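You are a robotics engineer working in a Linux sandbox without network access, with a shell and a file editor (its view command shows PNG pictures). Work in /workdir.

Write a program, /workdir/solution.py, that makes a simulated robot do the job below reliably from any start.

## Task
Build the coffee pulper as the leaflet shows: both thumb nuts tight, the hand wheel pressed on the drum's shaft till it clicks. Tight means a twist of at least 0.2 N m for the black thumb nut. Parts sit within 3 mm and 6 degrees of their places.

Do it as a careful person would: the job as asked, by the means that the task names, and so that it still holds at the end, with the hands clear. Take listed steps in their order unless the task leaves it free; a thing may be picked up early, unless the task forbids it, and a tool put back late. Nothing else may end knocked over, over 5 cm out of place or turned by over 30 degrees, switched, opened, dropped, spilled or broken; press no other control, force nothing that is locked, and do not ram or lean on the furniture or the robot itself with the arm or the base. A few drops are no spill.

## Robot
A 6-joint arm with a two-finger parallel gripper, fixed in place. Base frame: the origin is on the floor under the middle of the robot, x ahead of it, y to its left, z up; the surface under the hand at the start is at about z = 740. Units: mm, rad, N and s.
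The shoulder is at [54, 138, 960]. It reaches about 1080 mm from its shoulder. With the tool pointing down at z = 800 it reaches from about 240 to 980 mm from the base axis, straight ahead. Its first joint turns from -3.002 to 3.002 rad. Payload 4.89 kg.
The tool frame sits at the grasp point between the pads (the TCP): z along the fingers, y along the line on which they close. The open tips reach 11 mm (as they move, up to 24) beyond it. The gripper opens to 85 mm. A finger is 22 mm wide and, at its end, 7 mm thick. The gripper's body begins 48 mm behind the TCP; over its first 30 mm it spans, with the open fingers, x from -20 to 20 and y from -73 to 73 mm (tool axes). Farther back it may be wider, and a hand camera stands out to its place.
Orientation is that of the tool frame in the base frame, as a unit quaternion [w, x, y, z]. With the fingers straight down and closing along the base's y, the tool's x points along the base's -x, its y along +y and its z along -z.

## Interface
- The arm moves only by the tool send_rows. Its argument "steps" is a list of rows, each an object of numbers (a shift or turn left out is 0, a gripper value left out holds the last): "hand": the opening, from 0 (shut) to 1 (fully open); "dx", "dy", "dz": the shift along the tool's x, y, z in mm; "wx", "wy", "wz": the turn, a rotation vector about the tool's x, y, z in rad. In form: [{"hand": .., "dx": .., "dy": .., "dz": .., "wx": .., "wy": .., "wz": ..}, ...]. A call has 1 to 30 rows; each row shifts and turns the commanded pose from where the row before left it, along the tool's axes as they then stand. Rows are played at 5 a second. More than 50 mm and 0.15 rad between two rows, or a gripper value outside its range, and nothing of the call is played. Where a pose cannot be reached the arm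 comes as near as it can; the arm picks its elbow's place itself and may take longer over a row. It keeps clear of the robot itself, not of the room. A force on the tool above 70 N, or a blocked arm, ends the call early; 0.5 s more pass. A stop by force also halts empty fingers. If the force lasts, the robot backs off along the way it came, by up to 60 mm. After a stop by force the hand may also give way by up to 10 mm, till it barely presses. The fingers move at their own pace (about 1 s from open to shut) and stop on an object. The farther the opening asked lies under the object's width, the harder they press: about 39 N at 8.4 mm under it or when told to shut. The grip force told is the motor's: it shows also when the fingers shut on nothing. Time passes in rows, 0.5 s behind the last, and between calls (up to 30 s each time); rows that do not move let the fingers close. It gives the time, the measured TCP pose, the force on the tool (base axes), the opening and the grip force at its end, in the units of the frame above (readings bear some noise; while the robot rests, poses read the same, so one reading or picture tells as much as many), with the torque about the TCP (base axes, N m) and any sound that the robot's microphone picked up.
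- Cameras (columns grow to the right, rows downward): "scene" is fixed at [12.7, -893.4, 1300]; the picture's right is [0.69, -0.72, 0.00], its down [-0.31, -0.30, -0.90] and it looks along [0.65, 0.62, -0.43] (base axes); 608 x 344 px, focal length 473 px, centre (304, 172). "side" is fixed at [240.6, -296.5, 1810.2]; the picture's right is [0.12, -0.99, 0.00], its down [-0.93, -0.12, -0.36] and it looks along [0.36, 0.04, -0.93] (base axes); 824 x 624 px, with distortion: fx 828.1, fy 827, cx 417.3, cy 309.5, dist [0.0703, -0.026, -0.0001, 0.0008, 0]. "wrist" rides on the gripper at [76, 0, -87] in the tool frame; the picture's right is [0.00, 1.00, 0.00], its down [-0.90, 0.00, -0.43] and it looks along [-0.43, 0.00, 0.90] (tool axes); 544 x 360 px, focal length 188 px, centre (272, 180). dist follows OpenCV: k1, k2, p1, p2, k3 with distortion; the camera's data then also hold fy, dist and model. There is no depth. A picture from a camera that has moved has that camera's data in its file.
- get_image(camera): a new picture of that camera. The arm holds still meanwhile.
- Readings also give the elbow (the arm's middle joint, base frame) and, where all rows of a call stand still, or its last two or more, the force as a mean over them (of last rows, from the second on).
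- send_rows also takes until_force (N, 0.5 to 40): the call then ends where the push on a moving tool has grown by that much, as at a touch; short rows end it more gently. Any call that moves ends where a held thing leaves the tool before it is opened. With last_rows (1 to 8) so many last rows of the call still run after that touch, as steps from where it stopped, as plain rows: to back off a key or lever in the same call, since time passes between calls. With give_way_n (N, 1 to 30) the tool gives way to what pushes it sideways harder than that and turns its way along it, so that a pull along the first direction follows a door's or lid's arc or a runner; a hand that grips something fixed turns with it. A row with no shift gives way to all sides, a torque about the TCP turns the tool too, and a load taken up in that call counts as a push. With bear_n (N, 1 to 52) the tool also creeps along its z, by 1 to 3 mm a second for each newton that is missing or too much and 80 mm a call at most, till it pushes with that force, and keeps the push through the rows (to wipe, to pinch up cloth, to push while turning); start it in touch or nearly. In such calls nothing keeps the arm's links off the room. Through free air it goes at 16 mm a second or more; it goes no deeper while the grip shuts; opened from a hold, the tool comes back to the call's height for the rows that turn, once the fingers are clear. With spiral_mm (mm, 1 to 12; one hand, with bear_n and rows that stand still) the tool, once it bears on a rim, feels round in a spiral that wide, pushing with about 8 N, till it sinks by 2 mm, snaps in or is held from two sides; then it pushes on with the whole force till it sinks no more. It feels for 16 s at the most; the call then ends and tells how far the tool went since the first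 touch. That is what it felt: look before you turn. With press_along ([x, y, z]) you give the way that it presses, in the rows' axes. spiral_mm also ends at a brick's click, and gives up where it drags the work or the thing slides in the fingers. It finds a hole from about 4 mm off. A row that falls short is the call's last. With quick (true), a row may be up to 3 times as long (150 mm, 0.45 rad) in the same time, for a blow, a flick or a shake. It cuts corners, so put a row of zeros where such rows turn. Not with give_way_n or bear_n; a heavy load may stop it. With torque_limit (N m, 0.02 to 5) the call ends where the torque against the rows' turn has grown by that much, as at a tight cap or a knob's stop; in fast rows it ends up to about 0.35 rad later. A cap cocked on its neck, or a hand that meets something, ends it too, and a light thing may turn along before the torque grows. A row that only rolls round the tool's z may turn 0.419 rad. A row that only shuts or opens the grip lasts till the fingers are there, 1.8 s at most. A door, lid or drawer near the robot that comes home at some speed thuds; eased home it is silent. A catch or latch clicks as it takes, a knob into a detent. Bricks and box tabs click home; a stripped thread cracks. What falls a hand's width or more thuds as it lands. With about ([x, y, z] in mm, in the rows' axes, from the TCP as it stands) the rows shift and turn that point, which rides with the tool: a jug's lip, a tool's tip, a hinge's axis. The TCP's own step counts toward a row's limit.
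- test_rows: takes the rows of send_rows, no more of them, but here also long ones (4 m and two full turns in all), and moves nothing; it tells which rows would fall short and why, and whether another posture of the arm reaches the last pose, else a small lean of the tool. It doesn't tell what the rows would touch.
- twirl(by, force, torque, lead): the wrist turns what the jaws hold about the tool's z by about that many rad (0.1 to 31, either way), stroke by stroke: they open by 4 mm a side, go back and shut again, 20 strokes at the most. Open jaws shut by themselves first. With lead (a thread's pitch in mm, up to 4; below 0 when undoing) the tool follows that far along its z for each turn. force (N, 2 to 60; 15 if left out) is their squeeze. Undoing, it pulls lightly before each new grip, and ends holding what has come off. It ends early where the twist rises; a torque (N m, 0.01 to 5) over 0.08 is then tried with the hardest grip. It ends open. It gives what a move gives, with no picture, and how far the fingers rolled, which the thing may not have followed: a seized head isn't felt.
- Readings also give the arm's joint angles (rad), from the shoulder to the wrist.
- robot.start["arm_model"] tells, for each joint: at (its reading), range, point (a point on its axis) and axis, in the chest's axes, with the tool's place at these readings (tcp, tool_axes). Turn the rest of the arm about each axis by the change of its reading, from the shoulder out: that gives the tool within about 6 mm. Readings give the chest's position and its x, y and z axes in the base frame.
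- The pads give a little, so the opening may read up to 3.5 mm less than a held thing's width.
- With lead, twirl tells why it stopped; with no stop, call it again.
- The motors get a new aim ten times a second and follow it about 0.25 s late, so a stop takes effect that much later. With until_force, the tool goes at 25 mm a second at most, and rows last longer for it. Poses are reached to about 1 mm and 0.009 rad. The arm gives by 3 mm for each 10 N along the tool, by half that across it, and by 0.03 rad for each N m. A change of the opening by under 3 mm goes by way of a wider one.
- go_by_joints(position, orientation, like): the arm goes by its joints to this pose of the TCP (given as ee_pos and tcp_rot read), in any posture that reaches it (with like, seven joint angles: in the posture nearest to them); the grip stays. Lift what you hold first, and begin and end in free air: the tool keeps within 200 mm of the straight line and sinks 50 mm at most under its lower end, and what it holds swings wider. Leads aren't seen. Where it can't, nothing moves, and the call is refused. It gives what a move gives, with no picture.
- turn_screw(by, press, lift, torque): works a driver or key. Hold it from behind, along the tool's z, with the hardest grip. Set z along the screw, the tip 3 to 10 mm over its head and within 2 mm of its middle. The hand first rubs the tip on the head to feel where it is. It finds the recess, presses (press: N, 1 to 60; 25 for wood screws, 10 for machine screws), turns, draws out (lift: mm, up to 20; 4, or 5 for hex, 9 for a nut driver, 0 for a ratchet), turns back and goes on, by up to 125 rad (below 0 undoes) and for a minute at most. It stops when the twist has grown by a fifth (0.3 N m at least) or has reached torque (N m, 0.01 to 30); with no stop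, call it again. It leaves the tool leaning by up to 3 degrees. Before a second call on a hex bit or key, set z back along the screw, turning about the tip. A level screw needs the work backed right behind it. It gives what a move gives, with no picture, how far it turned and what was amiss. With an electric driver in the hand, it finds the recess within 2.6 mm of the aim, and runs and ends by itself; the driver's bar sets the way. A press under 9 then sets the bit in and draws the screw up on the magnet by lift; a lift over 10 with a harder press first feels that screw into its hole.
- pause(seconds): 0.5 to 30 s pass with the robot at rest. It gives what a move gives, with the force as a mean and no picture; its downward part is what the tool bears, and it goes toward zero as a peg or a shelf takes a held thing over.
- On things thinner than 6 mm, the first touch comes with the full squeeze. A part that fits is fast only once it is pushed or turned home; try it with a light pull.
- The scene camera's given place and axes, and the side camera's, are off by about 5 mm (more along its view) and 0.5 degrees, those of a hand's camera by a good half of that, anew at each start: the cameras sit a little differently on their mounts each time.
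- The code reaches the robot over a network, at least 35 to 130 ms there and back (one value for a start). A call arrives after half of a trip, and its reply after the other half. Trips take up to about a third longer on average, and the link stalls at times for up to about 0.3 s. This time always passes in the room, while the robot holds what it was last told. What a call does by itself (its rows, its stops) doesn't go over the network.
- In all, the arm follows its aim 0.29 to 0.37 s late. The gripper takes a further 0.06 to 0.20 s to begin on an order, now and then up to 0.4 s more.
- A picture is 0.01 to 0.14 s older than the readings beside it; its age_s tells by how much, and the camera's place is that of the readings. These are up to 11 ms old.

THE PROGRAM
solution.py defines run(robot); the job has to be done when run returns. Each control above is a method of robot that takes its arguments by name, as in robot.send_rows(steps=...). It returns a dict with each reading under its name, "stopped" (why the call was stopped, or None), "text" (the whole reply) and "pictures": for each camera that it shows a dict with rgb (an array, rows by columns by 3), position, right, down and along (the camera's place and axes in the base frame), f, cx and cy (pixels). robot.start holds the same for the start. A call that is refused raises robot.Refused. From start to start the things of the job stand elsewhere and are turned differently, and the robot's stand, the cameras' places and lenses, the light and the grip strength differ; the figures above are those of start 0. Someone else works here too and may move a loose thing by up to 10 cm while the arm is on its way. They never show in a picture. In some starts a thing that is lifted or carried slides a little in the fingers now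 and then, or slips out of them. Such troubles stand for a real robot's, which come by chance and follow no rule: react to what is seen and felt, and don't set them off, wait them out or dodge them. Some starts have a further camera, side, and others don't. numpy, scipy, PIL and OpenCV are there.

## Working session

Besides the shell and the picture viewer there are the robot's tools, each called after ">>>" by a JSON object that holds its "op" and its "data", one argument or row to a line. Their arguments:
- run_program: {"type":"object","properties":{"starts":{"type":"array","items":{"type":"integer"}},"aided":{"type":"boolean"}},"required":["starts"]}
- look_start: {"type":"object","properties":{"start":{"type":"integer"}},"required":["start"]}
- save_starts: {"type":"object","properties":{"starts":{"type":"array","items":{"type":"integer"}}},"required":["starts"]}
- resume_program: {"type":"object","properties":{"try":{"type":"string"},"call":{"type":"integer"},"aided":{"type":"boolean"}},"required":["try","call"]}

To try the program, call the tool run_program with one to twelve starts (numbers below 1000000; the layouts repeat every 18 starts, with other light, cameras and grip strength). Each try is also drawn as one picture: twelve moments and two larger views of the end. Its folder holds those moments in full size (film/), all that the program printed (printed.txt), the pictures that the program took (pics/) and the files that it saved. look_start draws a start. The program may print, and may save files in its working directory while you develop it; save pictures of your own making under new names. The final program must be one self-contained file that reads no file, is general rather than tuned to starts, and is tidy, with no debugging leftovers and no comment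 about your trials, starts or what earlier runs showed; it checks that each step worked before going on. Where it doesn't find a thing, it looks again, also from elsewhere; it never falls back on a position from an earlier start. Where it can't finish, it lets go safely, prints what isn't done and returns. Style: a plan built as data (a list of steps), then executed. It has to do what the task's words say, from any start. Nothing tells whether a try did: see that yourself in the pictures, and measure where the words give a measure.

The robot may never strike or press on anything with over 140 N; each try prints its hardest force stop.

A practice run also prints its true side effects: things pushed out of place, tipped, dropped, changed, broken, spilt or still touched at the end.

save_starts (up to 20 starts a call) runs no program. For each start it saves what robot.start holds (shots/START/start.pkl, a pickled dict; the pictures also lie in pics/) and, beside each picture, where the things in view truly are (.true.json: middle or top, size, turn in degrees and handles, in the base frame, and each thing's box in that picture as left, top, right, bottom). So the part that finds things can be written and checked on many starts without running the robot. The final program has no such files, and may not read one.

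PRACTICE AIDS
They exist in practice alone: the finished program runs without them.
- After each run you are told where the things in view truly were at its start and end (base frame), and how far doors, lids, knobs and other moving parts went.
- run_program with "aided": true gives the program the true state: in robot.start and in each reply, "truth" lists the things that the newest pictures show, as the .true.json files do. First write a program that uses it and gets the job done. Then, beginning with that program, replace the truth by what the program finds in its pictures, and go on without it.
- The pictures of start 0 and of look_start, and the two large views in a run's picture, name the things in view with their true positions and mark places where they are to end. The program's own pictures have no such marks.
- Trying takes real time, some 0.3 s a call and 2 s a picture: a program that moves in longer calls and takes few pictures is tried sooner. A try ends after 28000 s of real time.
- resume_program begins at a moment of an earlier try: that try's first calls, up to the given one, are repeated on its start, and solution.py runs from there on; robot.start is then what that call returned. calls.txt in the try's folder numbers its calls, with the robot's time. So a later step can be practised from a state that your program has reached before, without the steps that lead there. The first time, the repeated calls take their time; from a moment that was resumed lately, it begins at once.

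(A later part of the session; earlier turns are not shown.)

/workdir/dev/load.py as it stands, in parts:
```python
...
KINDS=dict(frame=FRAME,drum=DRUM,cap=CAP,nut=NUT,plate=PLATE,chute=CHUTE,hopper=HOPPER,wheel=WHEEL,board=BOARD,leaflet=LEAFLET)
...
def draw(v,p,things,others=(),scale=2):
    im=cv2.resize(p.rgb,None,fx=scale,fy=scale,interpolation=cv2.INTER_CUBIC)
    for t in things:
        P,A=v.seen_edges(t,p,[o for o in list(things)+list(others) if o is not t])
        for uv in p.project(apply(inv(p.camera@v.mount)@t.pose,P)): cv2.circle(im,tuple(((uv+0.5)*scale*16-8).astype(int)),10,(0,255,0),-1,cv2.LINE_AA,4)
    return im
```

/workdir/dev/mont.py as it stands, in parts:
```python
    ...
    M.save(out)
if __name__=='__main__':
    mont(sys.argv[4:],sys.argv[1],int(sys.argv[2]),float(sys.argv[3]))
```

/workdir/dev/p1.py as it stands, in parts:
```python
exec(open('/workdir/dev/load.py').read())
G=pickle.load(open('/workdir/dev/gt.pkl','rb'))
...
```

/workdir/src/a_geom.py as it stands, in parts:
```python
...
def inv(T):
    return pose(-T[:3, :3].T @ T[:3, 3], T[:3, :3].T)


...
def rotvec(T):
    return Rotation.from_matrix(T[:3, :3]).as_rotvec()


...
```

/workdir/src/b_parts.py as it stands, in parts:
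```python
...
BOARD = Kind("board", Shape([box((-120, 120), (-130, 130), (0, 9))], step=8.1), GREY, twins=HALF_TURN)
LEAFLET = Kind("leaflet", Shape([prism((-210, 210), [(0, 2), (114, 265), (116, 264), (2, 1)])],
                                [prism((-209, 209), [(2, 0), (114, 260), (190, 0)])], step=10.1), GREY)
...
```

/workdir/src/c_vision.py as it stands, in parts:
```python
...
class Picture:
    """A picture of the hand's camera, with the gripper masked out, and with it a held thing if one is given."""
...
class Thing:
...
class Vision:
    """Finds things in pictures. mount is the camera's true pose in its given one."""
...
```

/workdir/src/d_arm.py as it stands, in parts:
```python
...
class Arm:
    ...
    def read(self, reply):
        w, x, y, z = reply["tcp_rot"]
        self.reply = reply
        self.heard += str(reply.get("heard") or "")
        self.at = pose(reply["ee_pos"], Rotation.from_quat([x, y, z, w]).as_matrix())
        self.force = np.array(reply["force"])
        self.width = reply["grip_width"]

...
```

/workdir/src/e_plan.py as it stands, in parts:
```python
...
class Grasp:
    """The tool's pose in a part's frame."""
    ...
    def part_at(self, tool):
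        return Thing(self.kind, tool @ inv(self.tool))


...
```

```bash
cd /workdir && head -c 14000 runs/014_start0/printed.txt | cut -c1-260
```

```text
[49|114|c28] stock fr[569,-199,799]0.42 le[931,-107,872]0.31 dr[652,50,777]0.54 ho[766,-556,778]0.43 pl[738,62,785]0.55 wh[609,-445,775]0.53 ch[556,36,771]0.46 ca[750,-260,746]0.48 ca[627,-578,755]0.44 nu[517,-451,752]0.57 nu[539,-365,752]0.51 bo[673,-503,744]
[85|136|c32] p16 inspect drum [651.9, 49.1, 776.7] 0.52 moved 0.4 tilt 3
[85|139|c32]  choose cost 1.9 w56 g0.0 lean 2>55 z814 last=True
[104|149|c40]  p17 picked w 55.7 [-0.8, 0.0, 1.0][0.0, 0.0, 0.0]
    p18 hold 0.27>0.42 n78 [-0.7, -0.0, 1.9][0.0, -0.2, 0.0] TAKEN
    p18 frame 0.43 n731 [0.3, -0.2] -0.2
    p19 hold 0.25>0.43 n76 [0.0, 0.1, -2.7][0.0, -0.4, -0.1] TAKEN
    p19 frame 0.44 n1039 [0.1, -0.1] 0.1
    p20 hold 0.25>0.36 n74 [0.5, 0.2, -1.3][0.0, -0.5, 0.0] TAKEN
[120|163|c50]  push 0 [0.0, -0.0, 17.3] -> [-0.8, -1.3, 0.8] F [-0.0, -1.0, -4.0] True
    p22 frame 0.44 n1125 [-0.1, -0.1] 0.0
[130|169|c56]  p22 sits True 0.44 n287 [0.4, 0.4] [-0.3, -0.2, 0.1]
the drum: in place
[136|172|c60] p24 inspect cap [749.9, -260.1, 747.2] 0.53 moved 1.3 tilt 2
[136|174|c60]  choose cost 2.7 w64 g0.8 lean 2>0 z820 last=True
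[154|184|c69]  p25 picked w 64.5 [-0.7, 0.0, -0.3][0.0, 0.0, 0.0]
    p26 hold 0.39>0.55 n106 [-2.0, 0.0, 4.3][-0.1, -2.5, 0.2] TAKEN
    p26 frame 0.45 n704 [0.3, -0.2] -0.0
    p27 hold 0.47>0.68 n104 [0.1, -0.0, -1.3][-0.1, 0.9, 0.1] TAKEN
    p27 frame 0.42 n1045 [-0.2, 0.2] 0.0
    p28 hold 0.63>0.69 n103 [0.1, -0.0, -0.9][-0.1, 1.2, 0.2] 
[169|198|c80]  push 0 [0.0, -0.4, 27.9] -> [-0.1, -0.1, 21.1] F [-0.0, -1.0, 0.0] False
    p29 hold 0.64>0.68 n103 [0.3, -0.0, -0.8][-0.1, 1.2, 0.1] 
    p29 frame 0.41 n1054 [0.1, 0.0] -0.0
   ! send_rows 88 182.0 stopped in row 2: it sank and bears again, or is held from two sides; the commanded pose is now the measured one None None [0.8, 0.2, 1.8] 63.9 ion: [0.3, -0.1, 959.9]|chest axes: [[1.0, 0.0, 0.0], [0.0, 1.0, 0.0], [0.0, 0.0, 1.0]]|stop
    p30 hold 0.27>0.34 n104 [-0.4, -0.0, -0.6][0.1, 2.6, -0.1] 
[182|209|c89]  push 1 [-0.3, -0.3, 28.5] -> [1.9, -0.1, -2.3] F [1.0, -0.0, 2.0] False
    p31 hold 0.69>0.73 n103 [0.4, 0.0, -0.9][0.0, 0.4, -0.1] 
    p31 frame 0.42 n1058 [-0.1, 0.0] 0.1
   ! send_rows 95 195.7 stopped in row 2: it sank and bears again, or is held from two sides; the commanded pose is now the measured one None None [0.2, 0.2, 0.8] 63.9 ion: [0.3, -0.1, 959.9]|chest axes: [[1.0, 0.0, 0.0], [0.0, 1.0, 0.0], [0.0, 0.0, 1.0]]|stop
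    p32 hold 0.22>0.32 n103 [-0.5, -0.1, -0.8][0.1, 3.3, -0.1] TAKEN
[196|222|c96]  push 2 [0.3, 0.2, 28.0] -> [0.7, -0.8, -1.5] F [0.0, 0.0, 1.0] True
    p34 frame 0.47 n912 [-0.2, 0.3] -0.1
[205|228|c102]  p34 sits True 0.41 n226 [1.7, 1.3] [-1.1, -0.9, 1.0]
the right bearing cap: in place
[212|233|c106] p36 inspect cap [627.0, -577.8, 755.0] 0.41 moved 0.3 tilt 0
[212|234|c106]  choose cost 2.6 w64 g0.8 lean 0>0 z820 last=True
[230|243|c116]  p37 picked w 63.9 [0.0, 0.0, -0.1][0.0, 0.0, 0.0]
    p38 hold 0.26>0.63 n101 [-2.8, 0.1, 2.4][0.1, -0.5, -0.2] TAKEN
    p38 frame 0.41 n653 [0.2, -0.4] 0.1
    p39 hold 0.58>0.70 n101 [1.1, 0.1, -1.9][-0.0, 0.3, -0.1] TAKEN
    p39 frame 0.39 n918 [0.4, 0.1] -0.1
    p40 hold 0.69>0.73 n100 [0.5, 0.0, -0.2][0.0, -0.4, -0.0] 
[245|256|c124]  push 0 [0.1, 0.3, 27.9] -> [-0.2, 0.7, -0.5] F [-1.0, -0.0, -0.0] True
    p42 frame 0.43 n1085 [-0.6, 0.2] 0.2
[255|261|c130]  p42 sits True 0.55 n227 [0.7, 1.2] [-0.3, 0.7, 0.0]
the left bearing cap: in place
[260|264|c134] p44 inspect nut [516.5, -451.5, 752.0] 0.55 moved 0.3 tilt 0
[260|264|c134]  choose cost 0.3 w26 g0.0 lean 0>0 z838 last=True
[272|271|c140]  p45 picked w 25.7 [0.0, 0.0, -0.1][0.0, 0.0, 0.0]
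    p46 hold 0.39>0.48 n45 [-1.7, 0.1, 0.3][0.0, 3.6, -0.0] TAKEN
    p46 frame 0.45 n616 [0.1, -0.3] -0.1
    p47 hold 0.44>0.48 n45 [-0.0, 0.0, -0.4][0.0, 0.3, -0.0] 
    p47 frame 0.49 n953 [-0.2, -0.2] 0.1
    p48 hold 0.45>0.46 n45 [0.0, 0.1, 0.3][0.0, -0.5, -0.0] 
[285|285|c150]  push 0 [0.1, -0.5, 10.0] -> [1.0, -0.4, 5.0] F [-1.0, 0.0, 1.0] False
    p49 hold 0.10>0.47 n45 [0.0, 0.1, -1.1][0.0, -1.9, -0.0] TAKEN
    p49 frame 0.49 n943 [-0.2, 0.2] -0.0
    p50 hold 0.36>0.44 n45 [-1.0, -0.0, -0.6][0.0, 3.8, 0.0] TAKEN
[293|293|c158]  push 1 [-0.2, 0.5, 10.3] -> [-0.0, 0.5, -1.4] F [-1.0, 0.0, 0.0] True
   ! twirl 168 374.6  None 18.5 [0.5, -0.5, -0.8] 38.5 
   ! twirl 169 438.0  None 15.533 [0.1, 0.2, -0.2] 38.5 
   ! twirl 170 473.5 the twist at the wrist rose to the torque asked for None 3.997 [0.0, 0.3, 0.1] 39.5 
    p52 frame 0.47 n888 [0.2, 0.2] 0.1
[481|446|c175]  p52 sits True 0.35 n153 [1.8, 3.0] [0.8, 1.1, 1.2]
the right thumb nut: in place
[486|450|c179] p54 inspect nut [538.5, -365.6, 753.4] 0.50 moved 1.5 tilt 2
[486|451|c179]  choose cost 0.4 w26 g0.0 lean 2>0 z838 last=True
[501|460|c188]  p55 picked w 27.1 [-0.1, 0.0, -0.6][0.0, 0.0, 0.0]
    p56 hold 0.43>0.49 n48 [-0.9, 0.1, 0.8][-0.0, 0.7, 0.0] 
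    p56 frame 0.44 n592 [0.6, -0.1] -0.0
    p57 hold 0.30>0.38 n45 [-1.2, 0.0, 1.4][-0.0, 1.6, 0.0] 
    p57 frame 0.48 n938 [-0.5, -0.1] 0.1
    p58 hold 0.29>0.36 n43 [-1.1, 0.0, 1.0][0.0, 2.7, 0.0] 
[514|472|c197]  push 0 [0.1, -0.0, 10.2] -> [-0.1, 0.0, 5.5] F [1.0, 0.0, -0.0] False
    p59 hold 0.29>0.36 n43 [-1.2, 0.0, 1.2][-0.0, 3.1, 0.0] 
    p59 frame 0.47 n944 [-0.0, -0.1] -0.0
    p60 hold 0.25>0.38 n45 [-1.4, 0.0, 0.4][-0.0, 5.4, 0.0] TAKEN
[521|479|c204]  push 1 [-0.1, 0.1, 9.6] -> [0.9, 2.0, 0.9] F [-1.0, 0.0, 0.0] False
    p61 hold 0.38>0.38 n47 [-0.0, 0.0, 0.2][0.0, -0.4, 0.0] 
    p61 frame 0.47 n941 [-0.1, 0.1] 0.0
   ! send_rows 214 535.6 stopped in row 2: it sank and bears again, or is held from two sides; the commanded pose is now the measured one None None [0.4, -0.1, 0.3] 26.0 ion: [0.3, -0.1, 959.9]|chest axes: [[1.0, 0.0, 0.0], [0.0, 1.0, 0.0], [0.0, 0.0, 1.0]]|st
    p62 hold 0.27>0.44 n48 [-1.5, 0.0, 0.4][0.0, 4.0, -0.0] TAKEN
[536|497|c215]  push 2 [-0.3, -0.1, 9.2] -> [0.3, 2.5, 0.6] F [0.0, -0.0, 0.0] False
    p63 hold 0.41>0.46 n46 [-0.5, 0.0, 0.6][-0.0, -0.5, 0.0] 
    p63 frame 0.46 n913 [-0.0, 0.1] -0.1
   ! send_rows 226 553.0 stopped in row 2: it sank and bears again, or is held from two sides; the commanded pose is now the measured one None None [0.9, 0.2, 0.0] 25.7 ion: [0.3, -0.1, 959.9]|chest axes: [[1.0, 0.0, 0.0], [0.0, 1.0, 0.0], [0.0, 0.0, 1.0]]|sto
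    p64 hold 0.26>0.38 n49 [-1.5, 0.0, 0.7][0.0, 3.0, -0.0] TAKEN
[553|522|c227]  push 3 [-0.1, 0.6, 9.7] -> [0.2, 1.6, 0.1] F [1.0, -0.0, 0.0] True
   ! twirl 236 632.7  None 17.802 [-0.8, -0.8, -0.6] 41.0 
   ! twirl 237 697.3  None 15.708 [-1.4, -0.5, 0.2] 41.0 
   ! twirl 238 733.7 the twist at the wrist rose to the torque asked for None 4.451 [-0.4, 1.1, -0.1] 40.3 
    p66 frame 0.43 n981 [-0.1, 0.4] -0.0
[741|686|c243]  p66 sits True 0.48 n154 [1.8, 4.9] [0.1, -1.6, 0.7]
the left thumb nut: in place
[747|692|c247] p68 inspect plate [743.1, 54.7, 784.3] 0.78 moved 9.0 tilt 9
[747|693|c247]  choose cost 2.0 w10 g0.4 lean 38>45 z799 last=False
[765|703|c256]  p69 picked w 10.2 [0.9, 0.0, -0.1][0.0, 0.0, 0.0]
    p70 hold 0.44>0.55 n52 [-3.3, 0.1, -0.2][-0.1, 10.1, 0.1] TAKEN
    p71 hold 0.35>0.44 n50 [-5.2, -0.1, -0.1][0.1, 1.2, -0.2] TAKEN
[783|716|c265]  push 0 [0.2, 0.3, 30.1] -> [-1.1, -1.5, 2.5] F [-1.0, -0.0, -2.0] False
   ! send_rows 266 786.1 stopped in row 11: the held thing left the tool; the commanded pose is now the measured one None None [0.6, 0.0, 0.7] 0.1 
the breast plate: it has slipped out of the fingers
[819|772|c286] stock fr[569,-199,799]0.42 dr[573,-174,814]0.52 ca[612,-145,826]0.53 ca[504,-224,826]0.41 nu[599,-127,844]0.55 nu[491,-206,844]0.50 le[935,-107,872]0.30 ho[767,-555,778]0.43 pl[517,47,775]0.43 wh[609,-445,776]0.54 ch[562,39,769]0.44 bo[649,56,74
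[852|787|c290] p82 inspect plate [517.4, 50.0, 772.8] 0.55 moved 3.9 tilt 6
[852|789|c290]  choose cost 2.2 w10 g0.2 lean 30>60 z799 last=False
the breast plate: the fingers did not get hold of it
[902|859|c320] stock fr[568,-199,799]0.42 dr[572,-174,814]0.52 ca[612,-145,826]0.53 ca[504,-224,826]0.41 nu[599,-127,844]0.55 nu[491,-206,844]0.50 le[930,-108,873]0.36 ho[766,-555,778]0.44 pl[825,-61,784]0.31 wh[609,-446,776]0.52 ch[561,39,769]0.52 bo[649,55,7
[939|873|c324] p93 inspect plate [826.8, -65.1, 780.4] 0.48 moved 5.7 tilt 5
[939|874|c324]  choose cost 1.2 w10 g0.2 lean 5>0 z772 last=True
the breast plate: the fingers did not get hold of it
[986|940|c351] stock fr[569,-199,799]0.42 dr[572,-174,814]0.52 ca[612,-145,826]0.53 ca[504,-224,826]0.41 nu[599,-127,844]0.55 nu[491,-206,844]0.50 le[935,-106,872]0.30 ho[767,-555,778]0.43 pl[516,49,777]0.45 wh[609,-445,775]0.52 ch[562,39,769]0.45 bo[649,56,74
[1017|953|c355] p105 inspect plate [516.3, 67.2, 779.1] 0.54 moved 18.3 tilt 5
[1017|953|c355]  choose cost 1.1 w10 g0.2 lean 5>0 z772 last=True
the breast plate: the fingers did not get hold of it
[1065|1040|c384] stock fr[569,-199,799]0.42 dr[572,-174,814]0.52 ca[612,-145,826]0.53 ca[504,-224,826]0.41 nu[599,-127,844]0.55 nu[491,-207,844]0.50 le[930,-107,872]0.34 ho[766,-555,778]0.45 pl[747,-423,743]0.32 wh[609,-446,775]0.52 ch[561,37,771]0.47 bo[649,5
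[1108|1081|c392] p118 inspect plate [882.7, -316.9, 780.3] 0.45 moved 176.4 tilt 6
[1108|1083|c392]  choose None
[1108|1085|c392]  choose None
[1108|1087|c392]  choose None
the breast plate: there is no way to grasp it
[1142|1153|c410] stock fr[569,-199,799]0.42 dr[572,-174,814]0.52 ca[612,-145,826]0.53 ca[504,-224,826]0.41 nu[599,-127,844]0.55 nu[491,-206,844]0.50 le[935,-106,872]0.29 ho[767,-555,778]0.42 pl[516,51,775]0.42 wh[609,-445,775]0.53 ch[561,39,769]0.44 bo[649,56,
[1173|1181|c414] p129 inspect plate [516.6, 55.0, 770.6] 0.53 moved 6.4 tilt 7
[1173|1183|c414]  choose cost 2.2 w10 g0.2 lean 33>60 z799 last=False
the breast plate: the fingers did not get hold of it
[1217|1278|c439] stock fr[568,-199,799]0.42 dr[572,-174,814]0.52 ca[612,-145,826]0.53 ca[504,-224,826]0.41 nu[599,-127,844]0.55 nu[491,-206,844]0.50 le[929,-108,873]0.41 ho[766,-556,778]0.46 pl[747,-423,743]0.32 wh[609,-446,775]0.53 ch[561,39,769]0.60 bo[649,5
the breast plate: it is not where it was
[1295|1386|c469] stock fr[568,-199,799]0.42 dr[572,-174,814]0.52 ca[612,-145,826]0.53 ca[504,-224,826]0.41 nu[599,-127,844]0.55 nu[491,-207,844]0.50 le[935,-107,872]0.30 ho[767,-555,778]0.44 pl[517,37,777]0.44 wh[609,-446,775]0.53 ch[561,38,771]0.47 bo[649,56,
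[1326|1407|c473] p155 inspect plate [517.3, 52.6, 776.8] 0.56 moved 15.7 tilt 6
[1326|1407|c473]  choose cost 1.2 w10 g0.2 lean 6>0 z772 last=True
the breast plate: the fingers did not get hold of it
[1373|1475|c502] stock fr[568,-199,798]0.42 dr[572,-174,813]0.52 ca[612,-144,825]0.53 ca[503,-224,825]0.41 nu[599,-127,843]0.55 nu[491,-207,843]0.50 le[930,-107,873]0.39 ho[766,-556,778]0.46 pl[747,-423,743]0.34 wh[609,-445,776]0.53 ch[561,36,773]0.48 bo[649,5
the breast plate: it is not where it was
[1440|1541|c532] stock fr[568,-198,797]0.42 dr[573,-174,812]0.52 ca[614,-144,824]0.53 ca[503,-225,823]0.41 nu[601,-127,841]0.55 nu[490,-208,841]0.50 le[935,-107,872]0.29 ho[767,-556,778]0.44 pl[516,41,780]0.44 wh[610,-446,775]0.52 ch[560,37,772]0.46 bo[649,56,
the breast plate: the arm fell short
Not done: the breast plate, the bean chute, the hopper, the hand wheel
```

View /workdir/runs/014_start0/film.png

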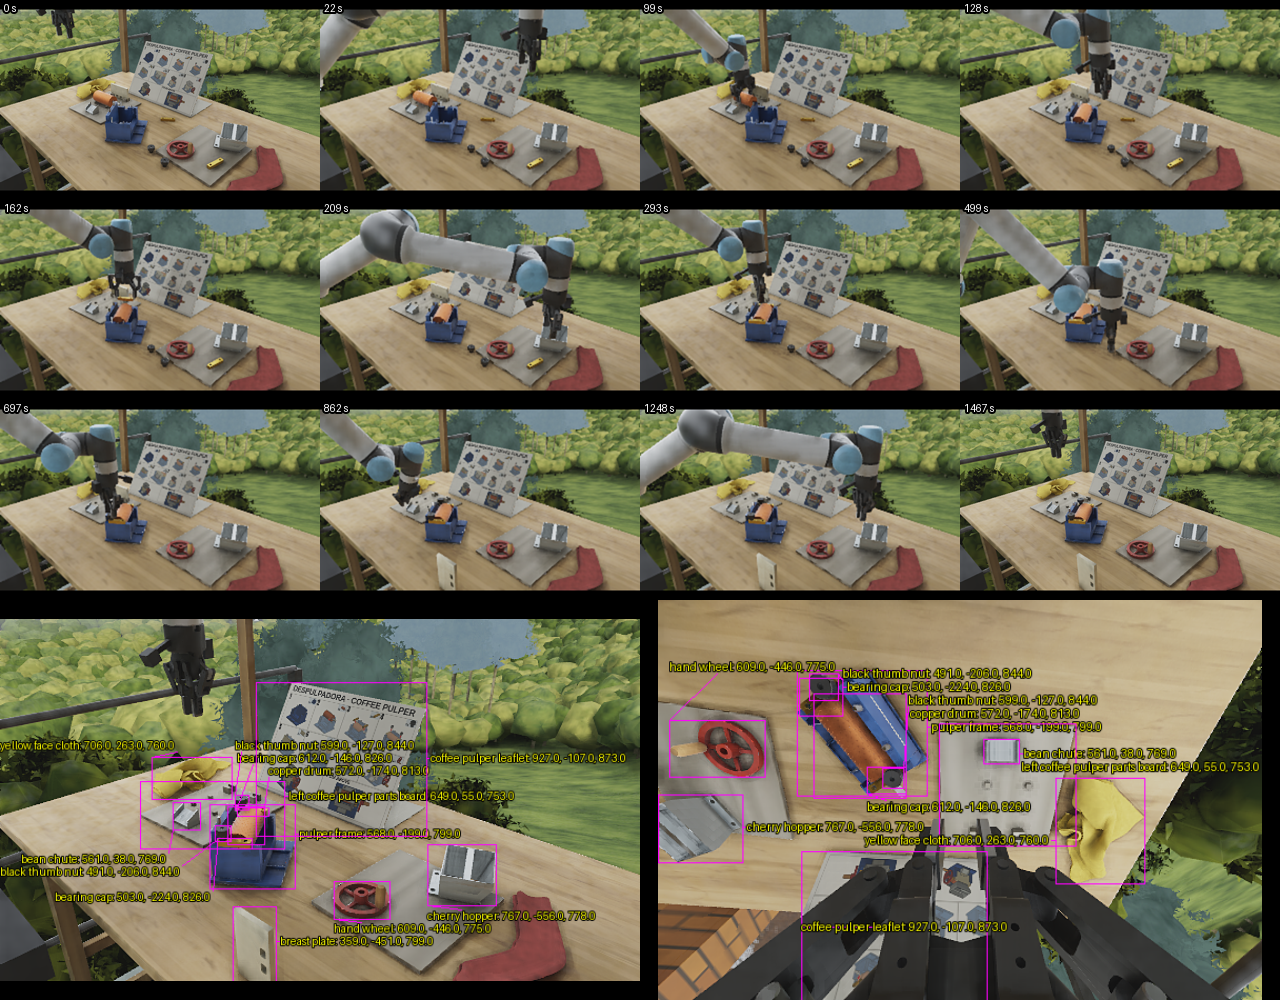

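```bash
cd /workdir && for s in 3 8; do echo == $s; grep -v '^    p.* frame' runs/014_start$s/printed.txt | sed -e 's/; the commanded pose is now the measured one//' -e 's/ion: \[.*//' | cut -c1-170 | head -n 82; done; cat dev/load.py
```

```text
== 3
[44|103|c28] stock fr[315,614,799]0.48 le[568,789,872]0.32 dr[145,782,777]0.56 ho[539,534,778]0.50 pl[204,847,785]0.59 wh[463,391,775]0.62 ch[79,711,769]0.56 ca[383,478,7
[79|122|c32] p16 inspect drum [145.3, 782.3, 776.5] 0.56 moved 0.2 tilt 1
[79|123|c32]  choose cost 1.7 w56 g0.0 lean 4>55 z814 last=True
[98|135|c43]  p17 picked w 55.7 [0.5, 0.0, -0.5][0.0, 0.0, 0.0]
    p18 hold 0.15>0.56 n108 [3.0, -0.3, 2.0][-0.0, -1.1, -0.2] TAKEN
    p19 hold 0.36>0.40 n116 [-0.1, 0.1, 4.0][-0.0, 0.6, 0.1] 
    p20 hold 0.35>0.42 n108 [0.0, -0.1, -0.5][-0.0, 0.5, 0.0] 
[115|151|c55]  push 0 [0.5, 0.2, 16.5] -> [-0.1, -0.2, -0.2] F [-0.0, 3.0, 1.0] True
[125|156|c61]  p22 sits True 0.53 n229 [0.2, 0.3] [0.2, -0.1, -0.1]
the drum: in place
[130|160|c65] p24 inspect cap [383.2, 478.6, 745.6] 0.64 moved 0.8 tilt 5
[130|161|c65]  choose cost 2.7 w64 g1.5 lean 5>0 z820 last=True
[145|170|c73]  p25 picked w 63.9 [0.2, 0.0, 0.2][0.0, 0.0, 0.0]
    p26 hold 0.58>0.69 n104 [-3.9, 0.0, 4.1][-0.1, 2.7, 0.1] TAKEN
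    p27 hold 0.60>0.73 n103 [2.3, -0.1, -2.4][0.0, -1.0, 0.1] TAKEN
    p28 hold 0.71>0.80 n101 [1.1, -0.1, -1.1][0.0, 0.2, 0.1] TAKEN
[158|184|c83]  push 0 [0.4, -0.1, 28.0] -> [2.3, 0.5, 23.1] F [-0.0, -0.0, 0.0] False
    p29 hold 0.71>0.80 n102 [0.3, -0.1, -0.9][0.0, 0.3, 0.1] TAKEN
    p30 hold 0.59>0.73 n101 [-0.5, -0.1, 0.4][0.0, -0.5, 0.0] TAKEN
[165|191|c88]  push 1 [-0.3, 0.1, 28.2] -> [-0.6, -0.5, -0.4] F [-1.0, 1.0, 0.0] True
[173|195|c94]  p32 sits True 0.67 n193 [0.9, 1.4] [0.6, 0.4, -0.0]
the right bearing cap: in place
[178|199|c98] p34 inspect cap [440.7, 303.3, 746.0] 0.56 moved 0.5 tilt 0
[178|199|c98]  choose cost 2.9 w64 g0.8 lean 0>0 z820 last=True
[198|209|c108]  p35 picked w 63.9 [-0.2, 0.0, 0.2][0.0, 0.0, 0.0]
    p36 hold 0.46>0.63 n102 [-2.3, -0.1, 2.7][0.0, 1.8, -0.0] TAKEN
    p37 hold 0.58>0.75 n101 [1.6, -0.1, -0.8][0.0, -4.5, -0.0] TAKEN
    p38 hold 0.59>0.74 n101 [0.6, -0.1, -0.6][-0.0, 1.1, 0.1] TAKEN
[215|225|c119]  push 0 [0.4, 0.0, 27.9] -> [1.2, 0.3, 23.1] F [-0.0, -0.0, -0.0] False
    p39 hold 0.64>0.72 n102 [-0.0, -0.1, -0.3][-0.0, 0.1, 0.1] TAKEN
    p40 hold 0.33>0.34 n101 [-0.3, -0.0, 0.2][0.0, 0.7, -0.0] 
[221|230|c124]  push 1 [0.1, -0.3, 28.3] -> [-0.6, -0.3, -0.6] F [0.0, -0.0, 3.0] True
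[230|235|c130]  p42 sits True 0.67 n253 [0.6, 4.2] [-0.3, 0.6, 0.0]
the left bearing cap: in place
[238|240|c134] p44 inspect nut [698.8, 522.5, 752.3] 0.61 moved 0.7 tilt 3
[238|240|c134]  choose cost 0.3 w26 g0.0 lean 3>0 z838 last=True
[252|247|c142]  p45 picked w 26.8 [0.2, 0.0, 0.1][0.0, 0.0, 0.0]
   ! send_rows 143 257.3 stopped in row 21: the held thing left the tool thud None [-0.4, 0.2, 0.0] 0.0 
the right thumb nut: it has slipped out of the fingers
[289|296|c163] stock fr[315,614,799]0.48 dr[324,590,814]0.56 ca[304,546,826]0.64 ca[359,668,826]0.56 le[563,784,873]0.58 ho[538,533,778]0.48 pl[204,847,785]0.53 wh[463,39
[323|310|c167] p56 inspect nut [195.0, 709.0, 761.0] 0.57 moved 0.3 tilt 0
[323|310|c167]  choose cost 0.2 w26 g0.0 lean 0>0 z838 last=True
[338|318|c176]  p57 picked w 26.7 [1.1, 0.0, -0.0][0.0, 0.0, 0.0]
    p58 hold 0.46>0.50 n48 [-0.3, -0.1, 0.2][0.0, -0.2, 0.0] 
    p59 hold 0.17>0.41 n44 [-1.5, -0.1, -0.5][-0.0, 2.2, 0.0] TAKEN
    p60 hold 0.41>0.47 n46 [-0.6, -0.1, -0.1][-0.0, 2.4, 0.0] 
[352|331|c188]  push 0 [-0.4, -0.4, 9.7] -> [-0.1, -0.1, 0.4] F [-0.0, 0.0, -0.0] True
   ! twirl 195 431.8  None 18.326 [0.0, -0.4, 0.5] 39.8 
   ! twirl 196 496.7  None 15.708 [-0.7, 0.7, -0.1] 38.7 
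   ! twirl 197 532.9 the twist at the wrist rose to the torque asked for None 3.962 [-0.5, 0.4, 0.4] 38.5 
[540|489|c202]  p62 sits True 0.56 n154 [0.8, 1.3] [-0.5, 0.3, 0.6]
the right thumb nut: in place
[547|494|c206] p64 inspect nut [748.9, 473.4, 752.4] 0.65 moved 1.2 tilt 3
[547|494|c206]  choose cost 0.4 w26 g0.0 lean 3>0 z838 last=True
[561|504|c215]  p65 picked w 26.9 [0.4, 0.0, 0.3][0.0, 0.0, 0.0]
    p66 hold 0.36>0.43 n44 [0.1, -0.1, 0.7][-0.0, -0.8, 0.0] 
    p67 hold 0.31>0.43 n47 [0.6, -0.1, 0.4][-0.0, -1.2, 0.0] TAKEN
    p68 hold 0.46>0.50 n46 [-0.6, -0.1, 0.3][-0.0, 1.6, 0.0] 
[578|525|c227]  push 0 [-0.4, 0.1, 10.1] -> [0.4, -0.4, 0.2] F [-1.0, -1.0, 4.0] True
   ! twirl 237 660.8  None 18.326 [-0.2, 0.0, 0.6] 39.5 
   ! twirl 238 724.6  None 15.708 [-0.2, -0.1, 0.2] 38.5 
   ! twirl 239 760.4 the twist at the wrist rose to the torque asked for None 3.962 [-0.1, -0.7, -0.1] 39.5 
[767|697|c244]  p70 sits True 0.57 n153 [1.9, 4.8] [1.4, 1.2, 0.5]
the left thumb nut: in place
[774|702|c248] p72 inspect plate [204.0, 847.5, 785.0] 0.71 moved 0.6 tilt 0
[774|702|c248]  choose cost 1.0 w10 g0.2 lean 0>0 z772 last=True
   ! send_rows 257 788.7 stopped in row 8: the held thing left the tool None None [-0.3, -0.2, -0.4] 0.0 
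the breast plate: it has slipped out of the fingers
[818|758|c275] stock fr[315,614,799]0.48 dr[324,590,814]0.56 ca[304,546,826]0.64 ca[359,667,826]0.56 nu[324,536,844]0.57 nu[379,658,844]0.65 le[565,786,872]0.44 ho[538,53
[852|773|c279] p83 inspect plate [204.1, 847.0, 785.0] 0.71 moved 0.2 tilt 0
[852|773|c279]  choose cost 1.0 w10 g0.2 lean 0>0 z772 last=True
[866|781|c288]  p84 picked w 10.1 [-0.7, 0.0, -0.2][0.0, 0.0, 0.0]
   ! send_rows 289 868.9 stopped in row 11: the held thing left the tool thud None [0.7, 0.3, 1.2] 0.1 
the breast plate: it has slipped out of the fingers
[901|847|c309] stock fr[315,614,799]0.48 dr[324,590,814]0.56 ca[304,546,826]0.64 ca[359,667,826]0.56 nu[324,536,844]0.57 nu[379,658,844]0.65 le[563,784,873]0.58 ho[538,53
[938|862|c313] p95 inspect plate [308.9, 734.6, 754.3] 0.62 moved 0.7 tilt 7
[938|864|c313]  choose None
[938|865|c313]  choose None
[938|866|c313]  choose None
the breast plate: there is no way to grasp it
[968|929|c329] stock fr[315,614,799]0.48 dr[324,590,814]0.56 ca[304,546,826]0.64 ca[359,667,826]0.56 nu[324,536,844]0.57 nu[379,658,844]0.65 le[565,786,872]0.41 ho[538,53
[1004|945|c333] p105 inspect plate [308.7, 734.5, 754.4] 0.62 moved 1.0 tilt 7
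== 8
[46|104|c28] stock fr[453,480,799]0.44 le[860,688,873]0.47 dr[352,752,777]0.61 ho[771,486,778]0.47 pl[422,803,785]0.59 wh[638,395,776]0.59 ch[272,696,769]0.56 ca[833,376,
[82|123|c32] p16 inspect drum [351.3, 751.7, 776.7] 0.57 moved 0.3 tilt 3
[82|126|c32]  choose cost 2.0 w56 g0.0 lean 3>55 z814 last=True
[100|140|c40]  p17 picked w 55.4 [-0.4, 0.0, -0.3][0.0, 0.0, 0.0]
    p18 hold 0.43>0.50 n106 [-0.0, -0.1, 0.8][0.0, -0.3, 0.1] 
the drum: the arm fell short
    p19 hold 0.11>0.39 n109 [-0.1, 0.2, 0.0][-0.0, -3.5, 0.8] TAKEN
    p20 hold 0.39>0.47 n110 [-0.1, -0.0, 1.6][0.0, -0.1, -0.0] TAKEN
[125|159|c50]  push 0 [-0.2, 0.3, 29.7] -> [-0.6, 1.5, -1.8] F [0.0, -0.0, -1.0] False
    p21 hold 0.40>0.47 n110 [0.4, -0.1, -1.1][0.0, -0.5, -0.1] 
    p22 hold 0.32>0.44 n112 [0.3, -0.0, 1.7][0.0, 0.2, -0.0] TAKEN
[138|169|c60]  push 1 [0.5, -0.4, 30.0] -> [0.1, 0.2, -2.5] F [0.0, -0.0, -5.0] False
    p23 hold 0.32>0.46 n109 [0.0, 0.0, -2.6][-0.0, -0.6, 0.1] TAKEN
    p24 hold 0.39>0.45 n111 [-0.1, -0.0, 2.0][0.0, 0.2, -0.1] 
[152|180|c70]  push 2 [0.2, 0.5, 29.6] -> [-0.4, 0.5, -0.7] F [-1.0, 1.0, -1.0] True
[182|229|c90] stock fr[453,480,799]0.44 le[800,749,873]0.63 dr[562,128,768]0.54 ho[771,486,778]0.46 pl[422,803,785]0.53 wh[638,395,776]0.58 ch[272,696,769]0.55 ca[833,375
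[218|242|c94] p35 inspect drum [562.3, 128.6, 767.6] 0.52 moved 0.3 tilt 2
[218|244|c94]  choose cost 1.9 w56 g0.0 lean 2>55 z814 last=True
[232|251|c101]  p36 picked w 55.7 [0.3, 0.0, -1.2][0.0, 0.0, 0.0]
    p37 hold 0.39>0.50 n106 [-0.1, -0.1, -0.0][-0.0, 1.0, 0.1] TAKEN
    p38 hold 0.36>0.51 n107 [-0.3, -0.0, -0.9][-0.0, 0.1, -0.2] TAKEN
    p39 hold 0.34>0.46 n108 [-0.5, 0.1, -0.0][0.0, 0.1, 0.1] TAKEN
[251|266|c111]  push 0 [0.0, -0.2, 16.9] -> [-1.0, -0.5, 0.2] F [0.0, -0.0, -4.0] True
[263|272|c117]  p41 sits True 0.47 n286 [1.0, 0.2] [-0.8, -0.6, -0.1]
the drum: in place
[271|277|c121] p43 inspect cap [833.5, 375.3, 755.0] 0.62 moved 0.5 tilt 0
[271|279|c121]  choose cost 2.7 w64 g0.8 lean 0>0 z820 last=True
[289|290|c130]  p44 picked w 64.1 [0.4, 0.0, -0.5][0.0, 0.0, 0.0]
    p45 hold 0.34>0.68 n102 [-0.8, -0.0, 2.4][-0.0, -0.3, 0.1] TAKEN
    p46 hold 0.65>0.75 n102 [1.5, 0.1, -1.9][-0.0, -0.2, 0.0] TAKEN
    p47 hold 0.44>0.54 n102 [-0.1, 0.1, -0.5][-0.0, 1.0, 0.0] TAKEN
[308|306|c142]  push 0 [0.0, 0.3, 27.5] -> [-0.1, -0.5, 6.0] F [1.0, 0.0, -2.0] False
    p48 hold 0.67>0.77 n101 [0.3, 0.0, 0.3][0.0, -1.7, -0.0] TAKEN
   ! send_rows 149 324.0 stopped in row 2: it sank and bears again, or is held from two sides None None [-1.2, 0.3, 1.4] 64.1 on: [-0.1, -0.1, 960.1]|chest axes: [[1.0, 0
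    p49 hold 0.39>0.40 n101 [-0.5, -0.0, 0.5][-0.0, 2.2, 0.0] 
[324|322|c150]  push 1 [-0.4, -0.1, 28.3] -> [1.2, -0.7, -0.4] F [1.0, 1.0, 1.0] True
[334|327|c156]  p51 sits False 0.54 n223 [1.6, 7.5] [-1.6, -0.9, 1.2]
the right bearing cap: it does not sit right
[358|371|c172] stock fr[453,480,799]0.44 dr[430,491,814]0.52 le[800,750,873]0.51 ho[771,485,778]0.47 pl[422,803,785]0.61 wh[638,395,776]0.59 ch[272,696,769]0.58 ca[414,53
[394|387|c176] p61 inspect cap [414.5, 536.4, 826.9] 0.59 moved 1.0 tilt 9
[394|389|c176]  choose cost 3.5 w64 g0.8 lean 9>0 z820 last=True
[413|400|c186]  p62 picked w 64.3 [0.3, 0.0, -0.4][0.0, 0.0, 0.0]
    p63 hold 0.19>0.65 n99 [-2.2, -0.0, 2.2][-0.1, -5.3, 0.2] TAKEN
the right bearing cap: it does not lie well in the fingers
    p64 hold 0.62>0.66 n100 [-0.5, -0.0, 0.6][-0.1, -0.5, 0.1] 
    p65 hold 0.38>0.54 n98 [2.7, 0.0, -0.9][0.0, -8.3, -0.0] TAKEN
[430|420|c196]  push 0 [-0.5, -0.2, 30.1] -> [-0.1, -0.6, -1.1] F [-1.0, -0.0, -0.0] False
    p66 hold 0.50>0.66 n99 [-2.7, -0.0, 1.7][-0.1, 7.8, 0.1] TAKEN
    p67 hold 0.53>0.60 n98 [2.9, 0.0, -1.0][0.0, -7.4, -0.1] 
[444|436|c206]  push 1 [-0.0, 0.6, 29.8] -> [-0.2, 0.4, -1.4] F [0.0, 1.0, -1.0] True
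[474|490|c226] stock fr[453,480,799]0.44 dr[430,491,814]0.52 le[800,750,873]0.67 ho[771,486,778]0.45 pl[423,803,785]0.53 wh[638,395,776]0.58 ch[272,696,769]0.57 ca[700,24
[510|507|c230] p78 inspect cap [700.4, 241.7, 752.9] 0.65 moved 0.5 tilt 12
[510|509|c230]  choose cost 2.9 w64 g1.5 lean 12>0 z820 last=True
[528|523|c238]  p79 picked w 64.0 [-0.0, 0.0, 0.2][0.0, 0.0, 0.0]
    p80 hold 0.58>0.71 n106 [-0.4, 0.0, 1.2][-0.1, -2.7, 0.1] TAKEN
    p81 hold 0.64>0.71 n105 [-0.3, 0.1, -0.2][-0.1, 2.5, 0.1] 
    p82 hold 0.63>0.73 n106 [-0.2, 0.0, -0.2][-0.1, 2.5, 0.2] TAKEN
[540|539|c246]  push 0 [-0.1, -0.1, 28.0] -> [-0.6, 0.9, 22.3] F [2.0, -0.0, -3.0] False
    p83 hold 0.72>0.76 n107 [0.1, -0.0, 0.2][-0.0, -1.4, 0.0] 
    p84 hold 0.33>0.41 n107 [-0.8, -0.0, 1.1][-0.0, 2.8, 0.0] 
[548|549|c252]  push 1 [0.0, 0.0, 28.1] -> [-0.0, -0.7, 0.8] F [0.0, 1.0, 4.0] True
[557|556|c258]  p86 sits True 0.53 n223 [1.0, 2.4] [0.0, -0.9, 0.5]
the right bearing cap: in place
[564|561|c262] p88 inspect cap [561.5, 129.5, 746.0] 0.55 moved 1.0 tilt 0
[564|562|c262]  choose cost 2.4 w64 g0.8 lean 0>0 z820 last=True
[580|573|c271]  p89 picked w 63.8 [-0.8, 0.0, -0.8][0.0, 0.0, 0.0]
    p90 hold 0.49>0.72 n101 [-0.9, -0.0, 1.5][0.0, 0.8, -0.0] TAKEN
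    p91 hold 0.71>0.81 n99 [1.3, -0.0, -1.6][-0.0, -0.7, -0.0] TAKEN
    p92 hold 0.61>0.78 n99 [0.2, 0.1, 0.3][-0.0, 0.2, 0.0] TAKEN
[602|594|c285]  push 0 [0.3, -0.3, 27.4] -> [-0.2, -0.1, -0.1] F [0.0, 0.0, 0.0] True
[612|600|c291]  p94 sits True 0.67 n241 [0.6, 1.1] [-0.3, -0.1, 0.5]
the left bearing cap: in place
[616|604|c295] p96 inspect nut [610.4, 264.3, 752.0] 0.53 moved 0.5 tilt 0
[616|604|c295]  choose cost 0.2 w26 g0.0 lean 0>0 z838 last=True
[631|613|c304]  p97 picked w 26.6 [-0.8, 0.0, 0.4][0.0, 0.0, 0.0]
    p98 hold 0.45>0.58 n49 [-1.0, -0.1, 0.7][-0.0, 3.4, -0.0] TAKEN
    p99 hold 0.54>0.57 n47 [0.1, -0.0, 0.2][-0.0, -1.0, -0.0] 
    p100 hold 0.40>0.48 n47 [-1.4, -0.1, 0.1][-0.0, 3.6, -0.0] 
[644|626|c313]  push 0 [0.2, 0.4, 9.8] -> [0.3, -0.0, -0.4] F [0.0, 1.0, 0.0] True
   ! twirl 323 724.4  None 18.5 [0.3, 0.6, 0.3] 38.7 
   ! twirl 324 789.8  None 15.708 [0.4, -0.1, 0.4] 38.7 
   ! twirl 325 825.3 the twist at the wrist rose to the torque asked for None 3.491 [0.0, 0.7, -0.3] 38.7 
import sys,time,glob,pickle,json,os; sys.path.insert(0,'/workdir/dev'); from mont import mont
exec(''.join(open(f).read() for f in sorted(glob.glob('/workdir/src/*.py'))))
TRUTH={int(k):v for k,v in json.load(open('/workdir/dev/truth.json')).items()}
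def pic(f,E=np.eye(4)):
    d=pickle.load(open(f,'rb')); return Picture(d['pic'],d['at'],d['width'],E)
def survey_pics(layout): return [pic(f) for f in sorted(glob.glob(f'/workdir/runs/01[12]_start{layout+18}/s?.pkl'))]

KINDS=dict(frame=FRAME,drum=DRUM,cap=CAP,nut=NUT,plate=PLATE,chute=CHUTE,hopper=HOPPER,wheel=WHEEL,board=BOARD,leaflet=LEAFLET)
def true_thing(t):
    k=KINDS[t['name'].split()[-1]]; R=turn(Z,t['yaw']); c=np.array(t['centre'],float)
    if k is DRUM: R=R@turn(X,-90)
    if k is NUT: R=R@turn(X,t['tilt'])
    if k is BOARD: c[2]=744.5
    if k is LEAFLET: c[2]=872.5
    return Thing(k,pose(c)@R@pose(-k.shape.middle))
def draw(v,p,things,others=(),scale=2):
    im=cv2.resize(p.rgb,None,fx=scale,fy=scale,interpolation=cv2.INTER_CUBIC)
    for t in things:
        P,A=v.seen_edges(t,p,[o for o in list(things)+list(others) if o is not t])
        for uv in p.project(apply(inv(p.camera@v.mount)@t.pose,P)): cv2.circle(im,tuple(((uv+0.5)*scale*16-8).astype(int)),10,(0,255,0),-1,cv2.LINE_AA,4)
    return im
```

```bash
cd /workdir && cat dev/mont.py; cat > dev/v.py <<'E'
exec(open('/workdir/dev/load.py').read())
def rec(run,n): return pickle.load(open(glob.glob(f'/workdir/runs/{run}/p{n:03d}.pkl')[0],'rb'))
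def setup(d):
    v=Vision(); v.mount=d['mount']; v.wood=d['wood']
    things=[Thing(KINDS[k],T) for k,T in d['things']]
    g=d['grasp'] and Grasp(KINDS[d['grasp'][0]],d['grasp'][1],d['grasp'][2])
    return v,Picture(d['pic'],d['at'],d['width'],d['mount']),things,g
def r(x,n=1): return np.round(np.asarray(x,float),n).tolist()
def dd(A,B): M=inv(B)@A; return f'{r(M[:3,3])}{r(np.degrees(rotvec(M)))}'
def show(run,ns,overlay=True,cols=2,scale=1.5,out='/workdir/o.png',crop=None):
    ims=[]
    for n in ns:
        d=rec(run,n); v,p,things,g=setup(d)
        th=[t for t in things if t.kind not in (BOARD,LEAFLET)]+([g.part_at(d['at'])] if g else [])
        im=draw(v,p,th if overlay else [],scale=scale)
        if crop: im=im[int(crop[1]*scale):int(crop[3]*scale),int(crop[0]*scale):int(crop[2]*scale)].copy()
        cv2.putText(im,str(n),(5,18),0,0.6,(255,255,0),2); ims.append(im)
    while len(ims)%cols: ims.append(ims[0]*0)
    cv2.imwrite(out,np.vstack([np.hstack(ims[i:i+cols]) for i in range(0,len(ims),cols)])[...,::-1])
if __name__=='__main__' and len(sys.argv)>2 and sys.argv[0].endswith('v.py'):
    show(sys.argv[1],[int(a) for a in sys.argv[2].split(',')],overlay=len(sys.argv)<4 or sys.argv[3]=='1')
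E
export OMP_NUM_THREADS=1; python dev/v.py 014_start0 67,68,69,70 0; python - <<'E'
import pickle
d=pickle.load(open('/workdir/runs/014_start0/p068.pkl','rb'))
for t in d['truth']: print({k:v for k,v in t.items() if k not in('box',)})
E
```

```text
import sys
from PIL import Image, ImageDraw
def mont(files,out,cols,scale=1.0,labels=None):
    ims=[Image.open(f).convert('RGB') if isinstance(f,str) else Image.fromarray(f) for f in files]
    ims=[i.resize((int(i.width*scale),int(i.height*scale)),Image.LANCZOS) for i in ims]
    w=max(i.width for i in ims);h=max(i.height for i in ims)
    M=Image.new('RGB',(w*cols,h*((len(ims)+cols-1)//cols)))
    for k,i in enumerate(ims):
        M.paste(i,(k%cols*w,k//cols*h))
        ImageDraw.Draw(M).text((k%cols*w+3,k//cols*h+3),str(labels[k] if labels else (files[k] if isinstance(files[k],str) else k)),fill=(255,0,255))
    M.save(out)
if __name__=='__main__':
    mont(sys.argv[4:],sys.argv[1],int(sys.argv[2]),float(sys.argv[3]))
{'name': 'pulper frame', 'centre': [568.0, -199.0, 799.0], 'size': [168.0, 140.0, 118.0], 'yaw': 36.0, 'tilt': 0, 'foot_top_z': [740.0, 858.0]}
{'name': 'copper drum', 'centre': [572.0, -174.0, 813.0], 'size': [56.0, 56.0, 176.0], 'yaw': 126.0, 'tilt': 90, 'foot_top_z': [775.0, 852.0]}
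{'name': 'breast plate', 'centre': [738.0, 62.0, 785.0], 'size': [118.0, 10.0, 72.0], 'yaw': -85.0, 'tilt': 0, 'foot_top_z': [749.0, 821.0]}
{'name': 'bean chute', 'centre': [556.0, 37.0, 769.0], 'size': [56.0, 34.0, 40.0], 'yaw': -85.0, 'tilt': 0, 'foot_top_z': [749.0, 789.0]}
{'name': 'bearing cap', 'centre': [612.0, -146.0, 826.0], 'size': [14.0, 64.0, 12.0], 'yaw': 37.0, 'tilt': 0, 'foot_top_z': [820.0, 832.0]}
{'name': 'bearing cap', 'centre': [503.0, -224.0, 826.0], 'size': [14.0, 64.0, 12.0], 'yaw': 36.0, 'tilt': 0, 'foot_top_z': [820.0, 832.0]}
{'name': 'cherry hopper', 'centre': [767.0, -556.0, 778.0], 'size': [112.0, 109.0, 58.0], 'yaw': 24.0, 'tilt': 0, 'foot_top_z': [749.0, 807.0]}
{'name': 'black thumb nut', 'centre': [599.0, -127.0, 844.0], 'size': [27.0, 26.0, 24.0], 'yaw': 88.0, 'tilt': 0, 'foot_top_z': [832.0, 856.0]}
{'name': 'black thumb nut', 'centre': [491.0, -206.0, 844.0], 'size': [27.0, 26.0, 24.0], 'yaw': -44.0, 'tilt': 0, 'foot_top_z': [832.0, 856.0]}
{'name': 'hand wheel', 'centre': [609.0, -446.0, 775.0], 'size': [102.0, 100.0, 53.0], 'yaw': -93.0, 'tilt': 0, 'foot_top_z': [749.0, 802.0]}
{'name': 'yellow face cloth', 'centre': [706.0, 263.0, 760.0], 'corners': [[862.0, 314.0, 746.0], [675.0, 373.0, 745.0], [599.0, 197.0, 757.0], [879.0, 282.0, 743.0]], 'top_z': 797.0, 'own_corners': [[608.0, 277.0, 743.0], [685.0, 205.0, 743.0], [879.0, 282.0, 743.0], [675.0, 373.0, 745.0]], 'lies_open': 0.34}
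{'name': 'left coffee pulper parts board', 'centre': [642.0, 54.0, 753.0], 'size': [240.0, 260.0, 27.0], 'yaw': -85.0, 'tilt': 0, 'foot_top_z': [740.0, 767.0]}
{'name': 'coffee pulper leaflet', 'centre': [927.0, -107.0, 873.0], 'size': [420.0, 193.0, 265.0], 'yaw': -88.0, 'tilt': 0, 'foot_top_z': [740.0, 1005.0]}
```

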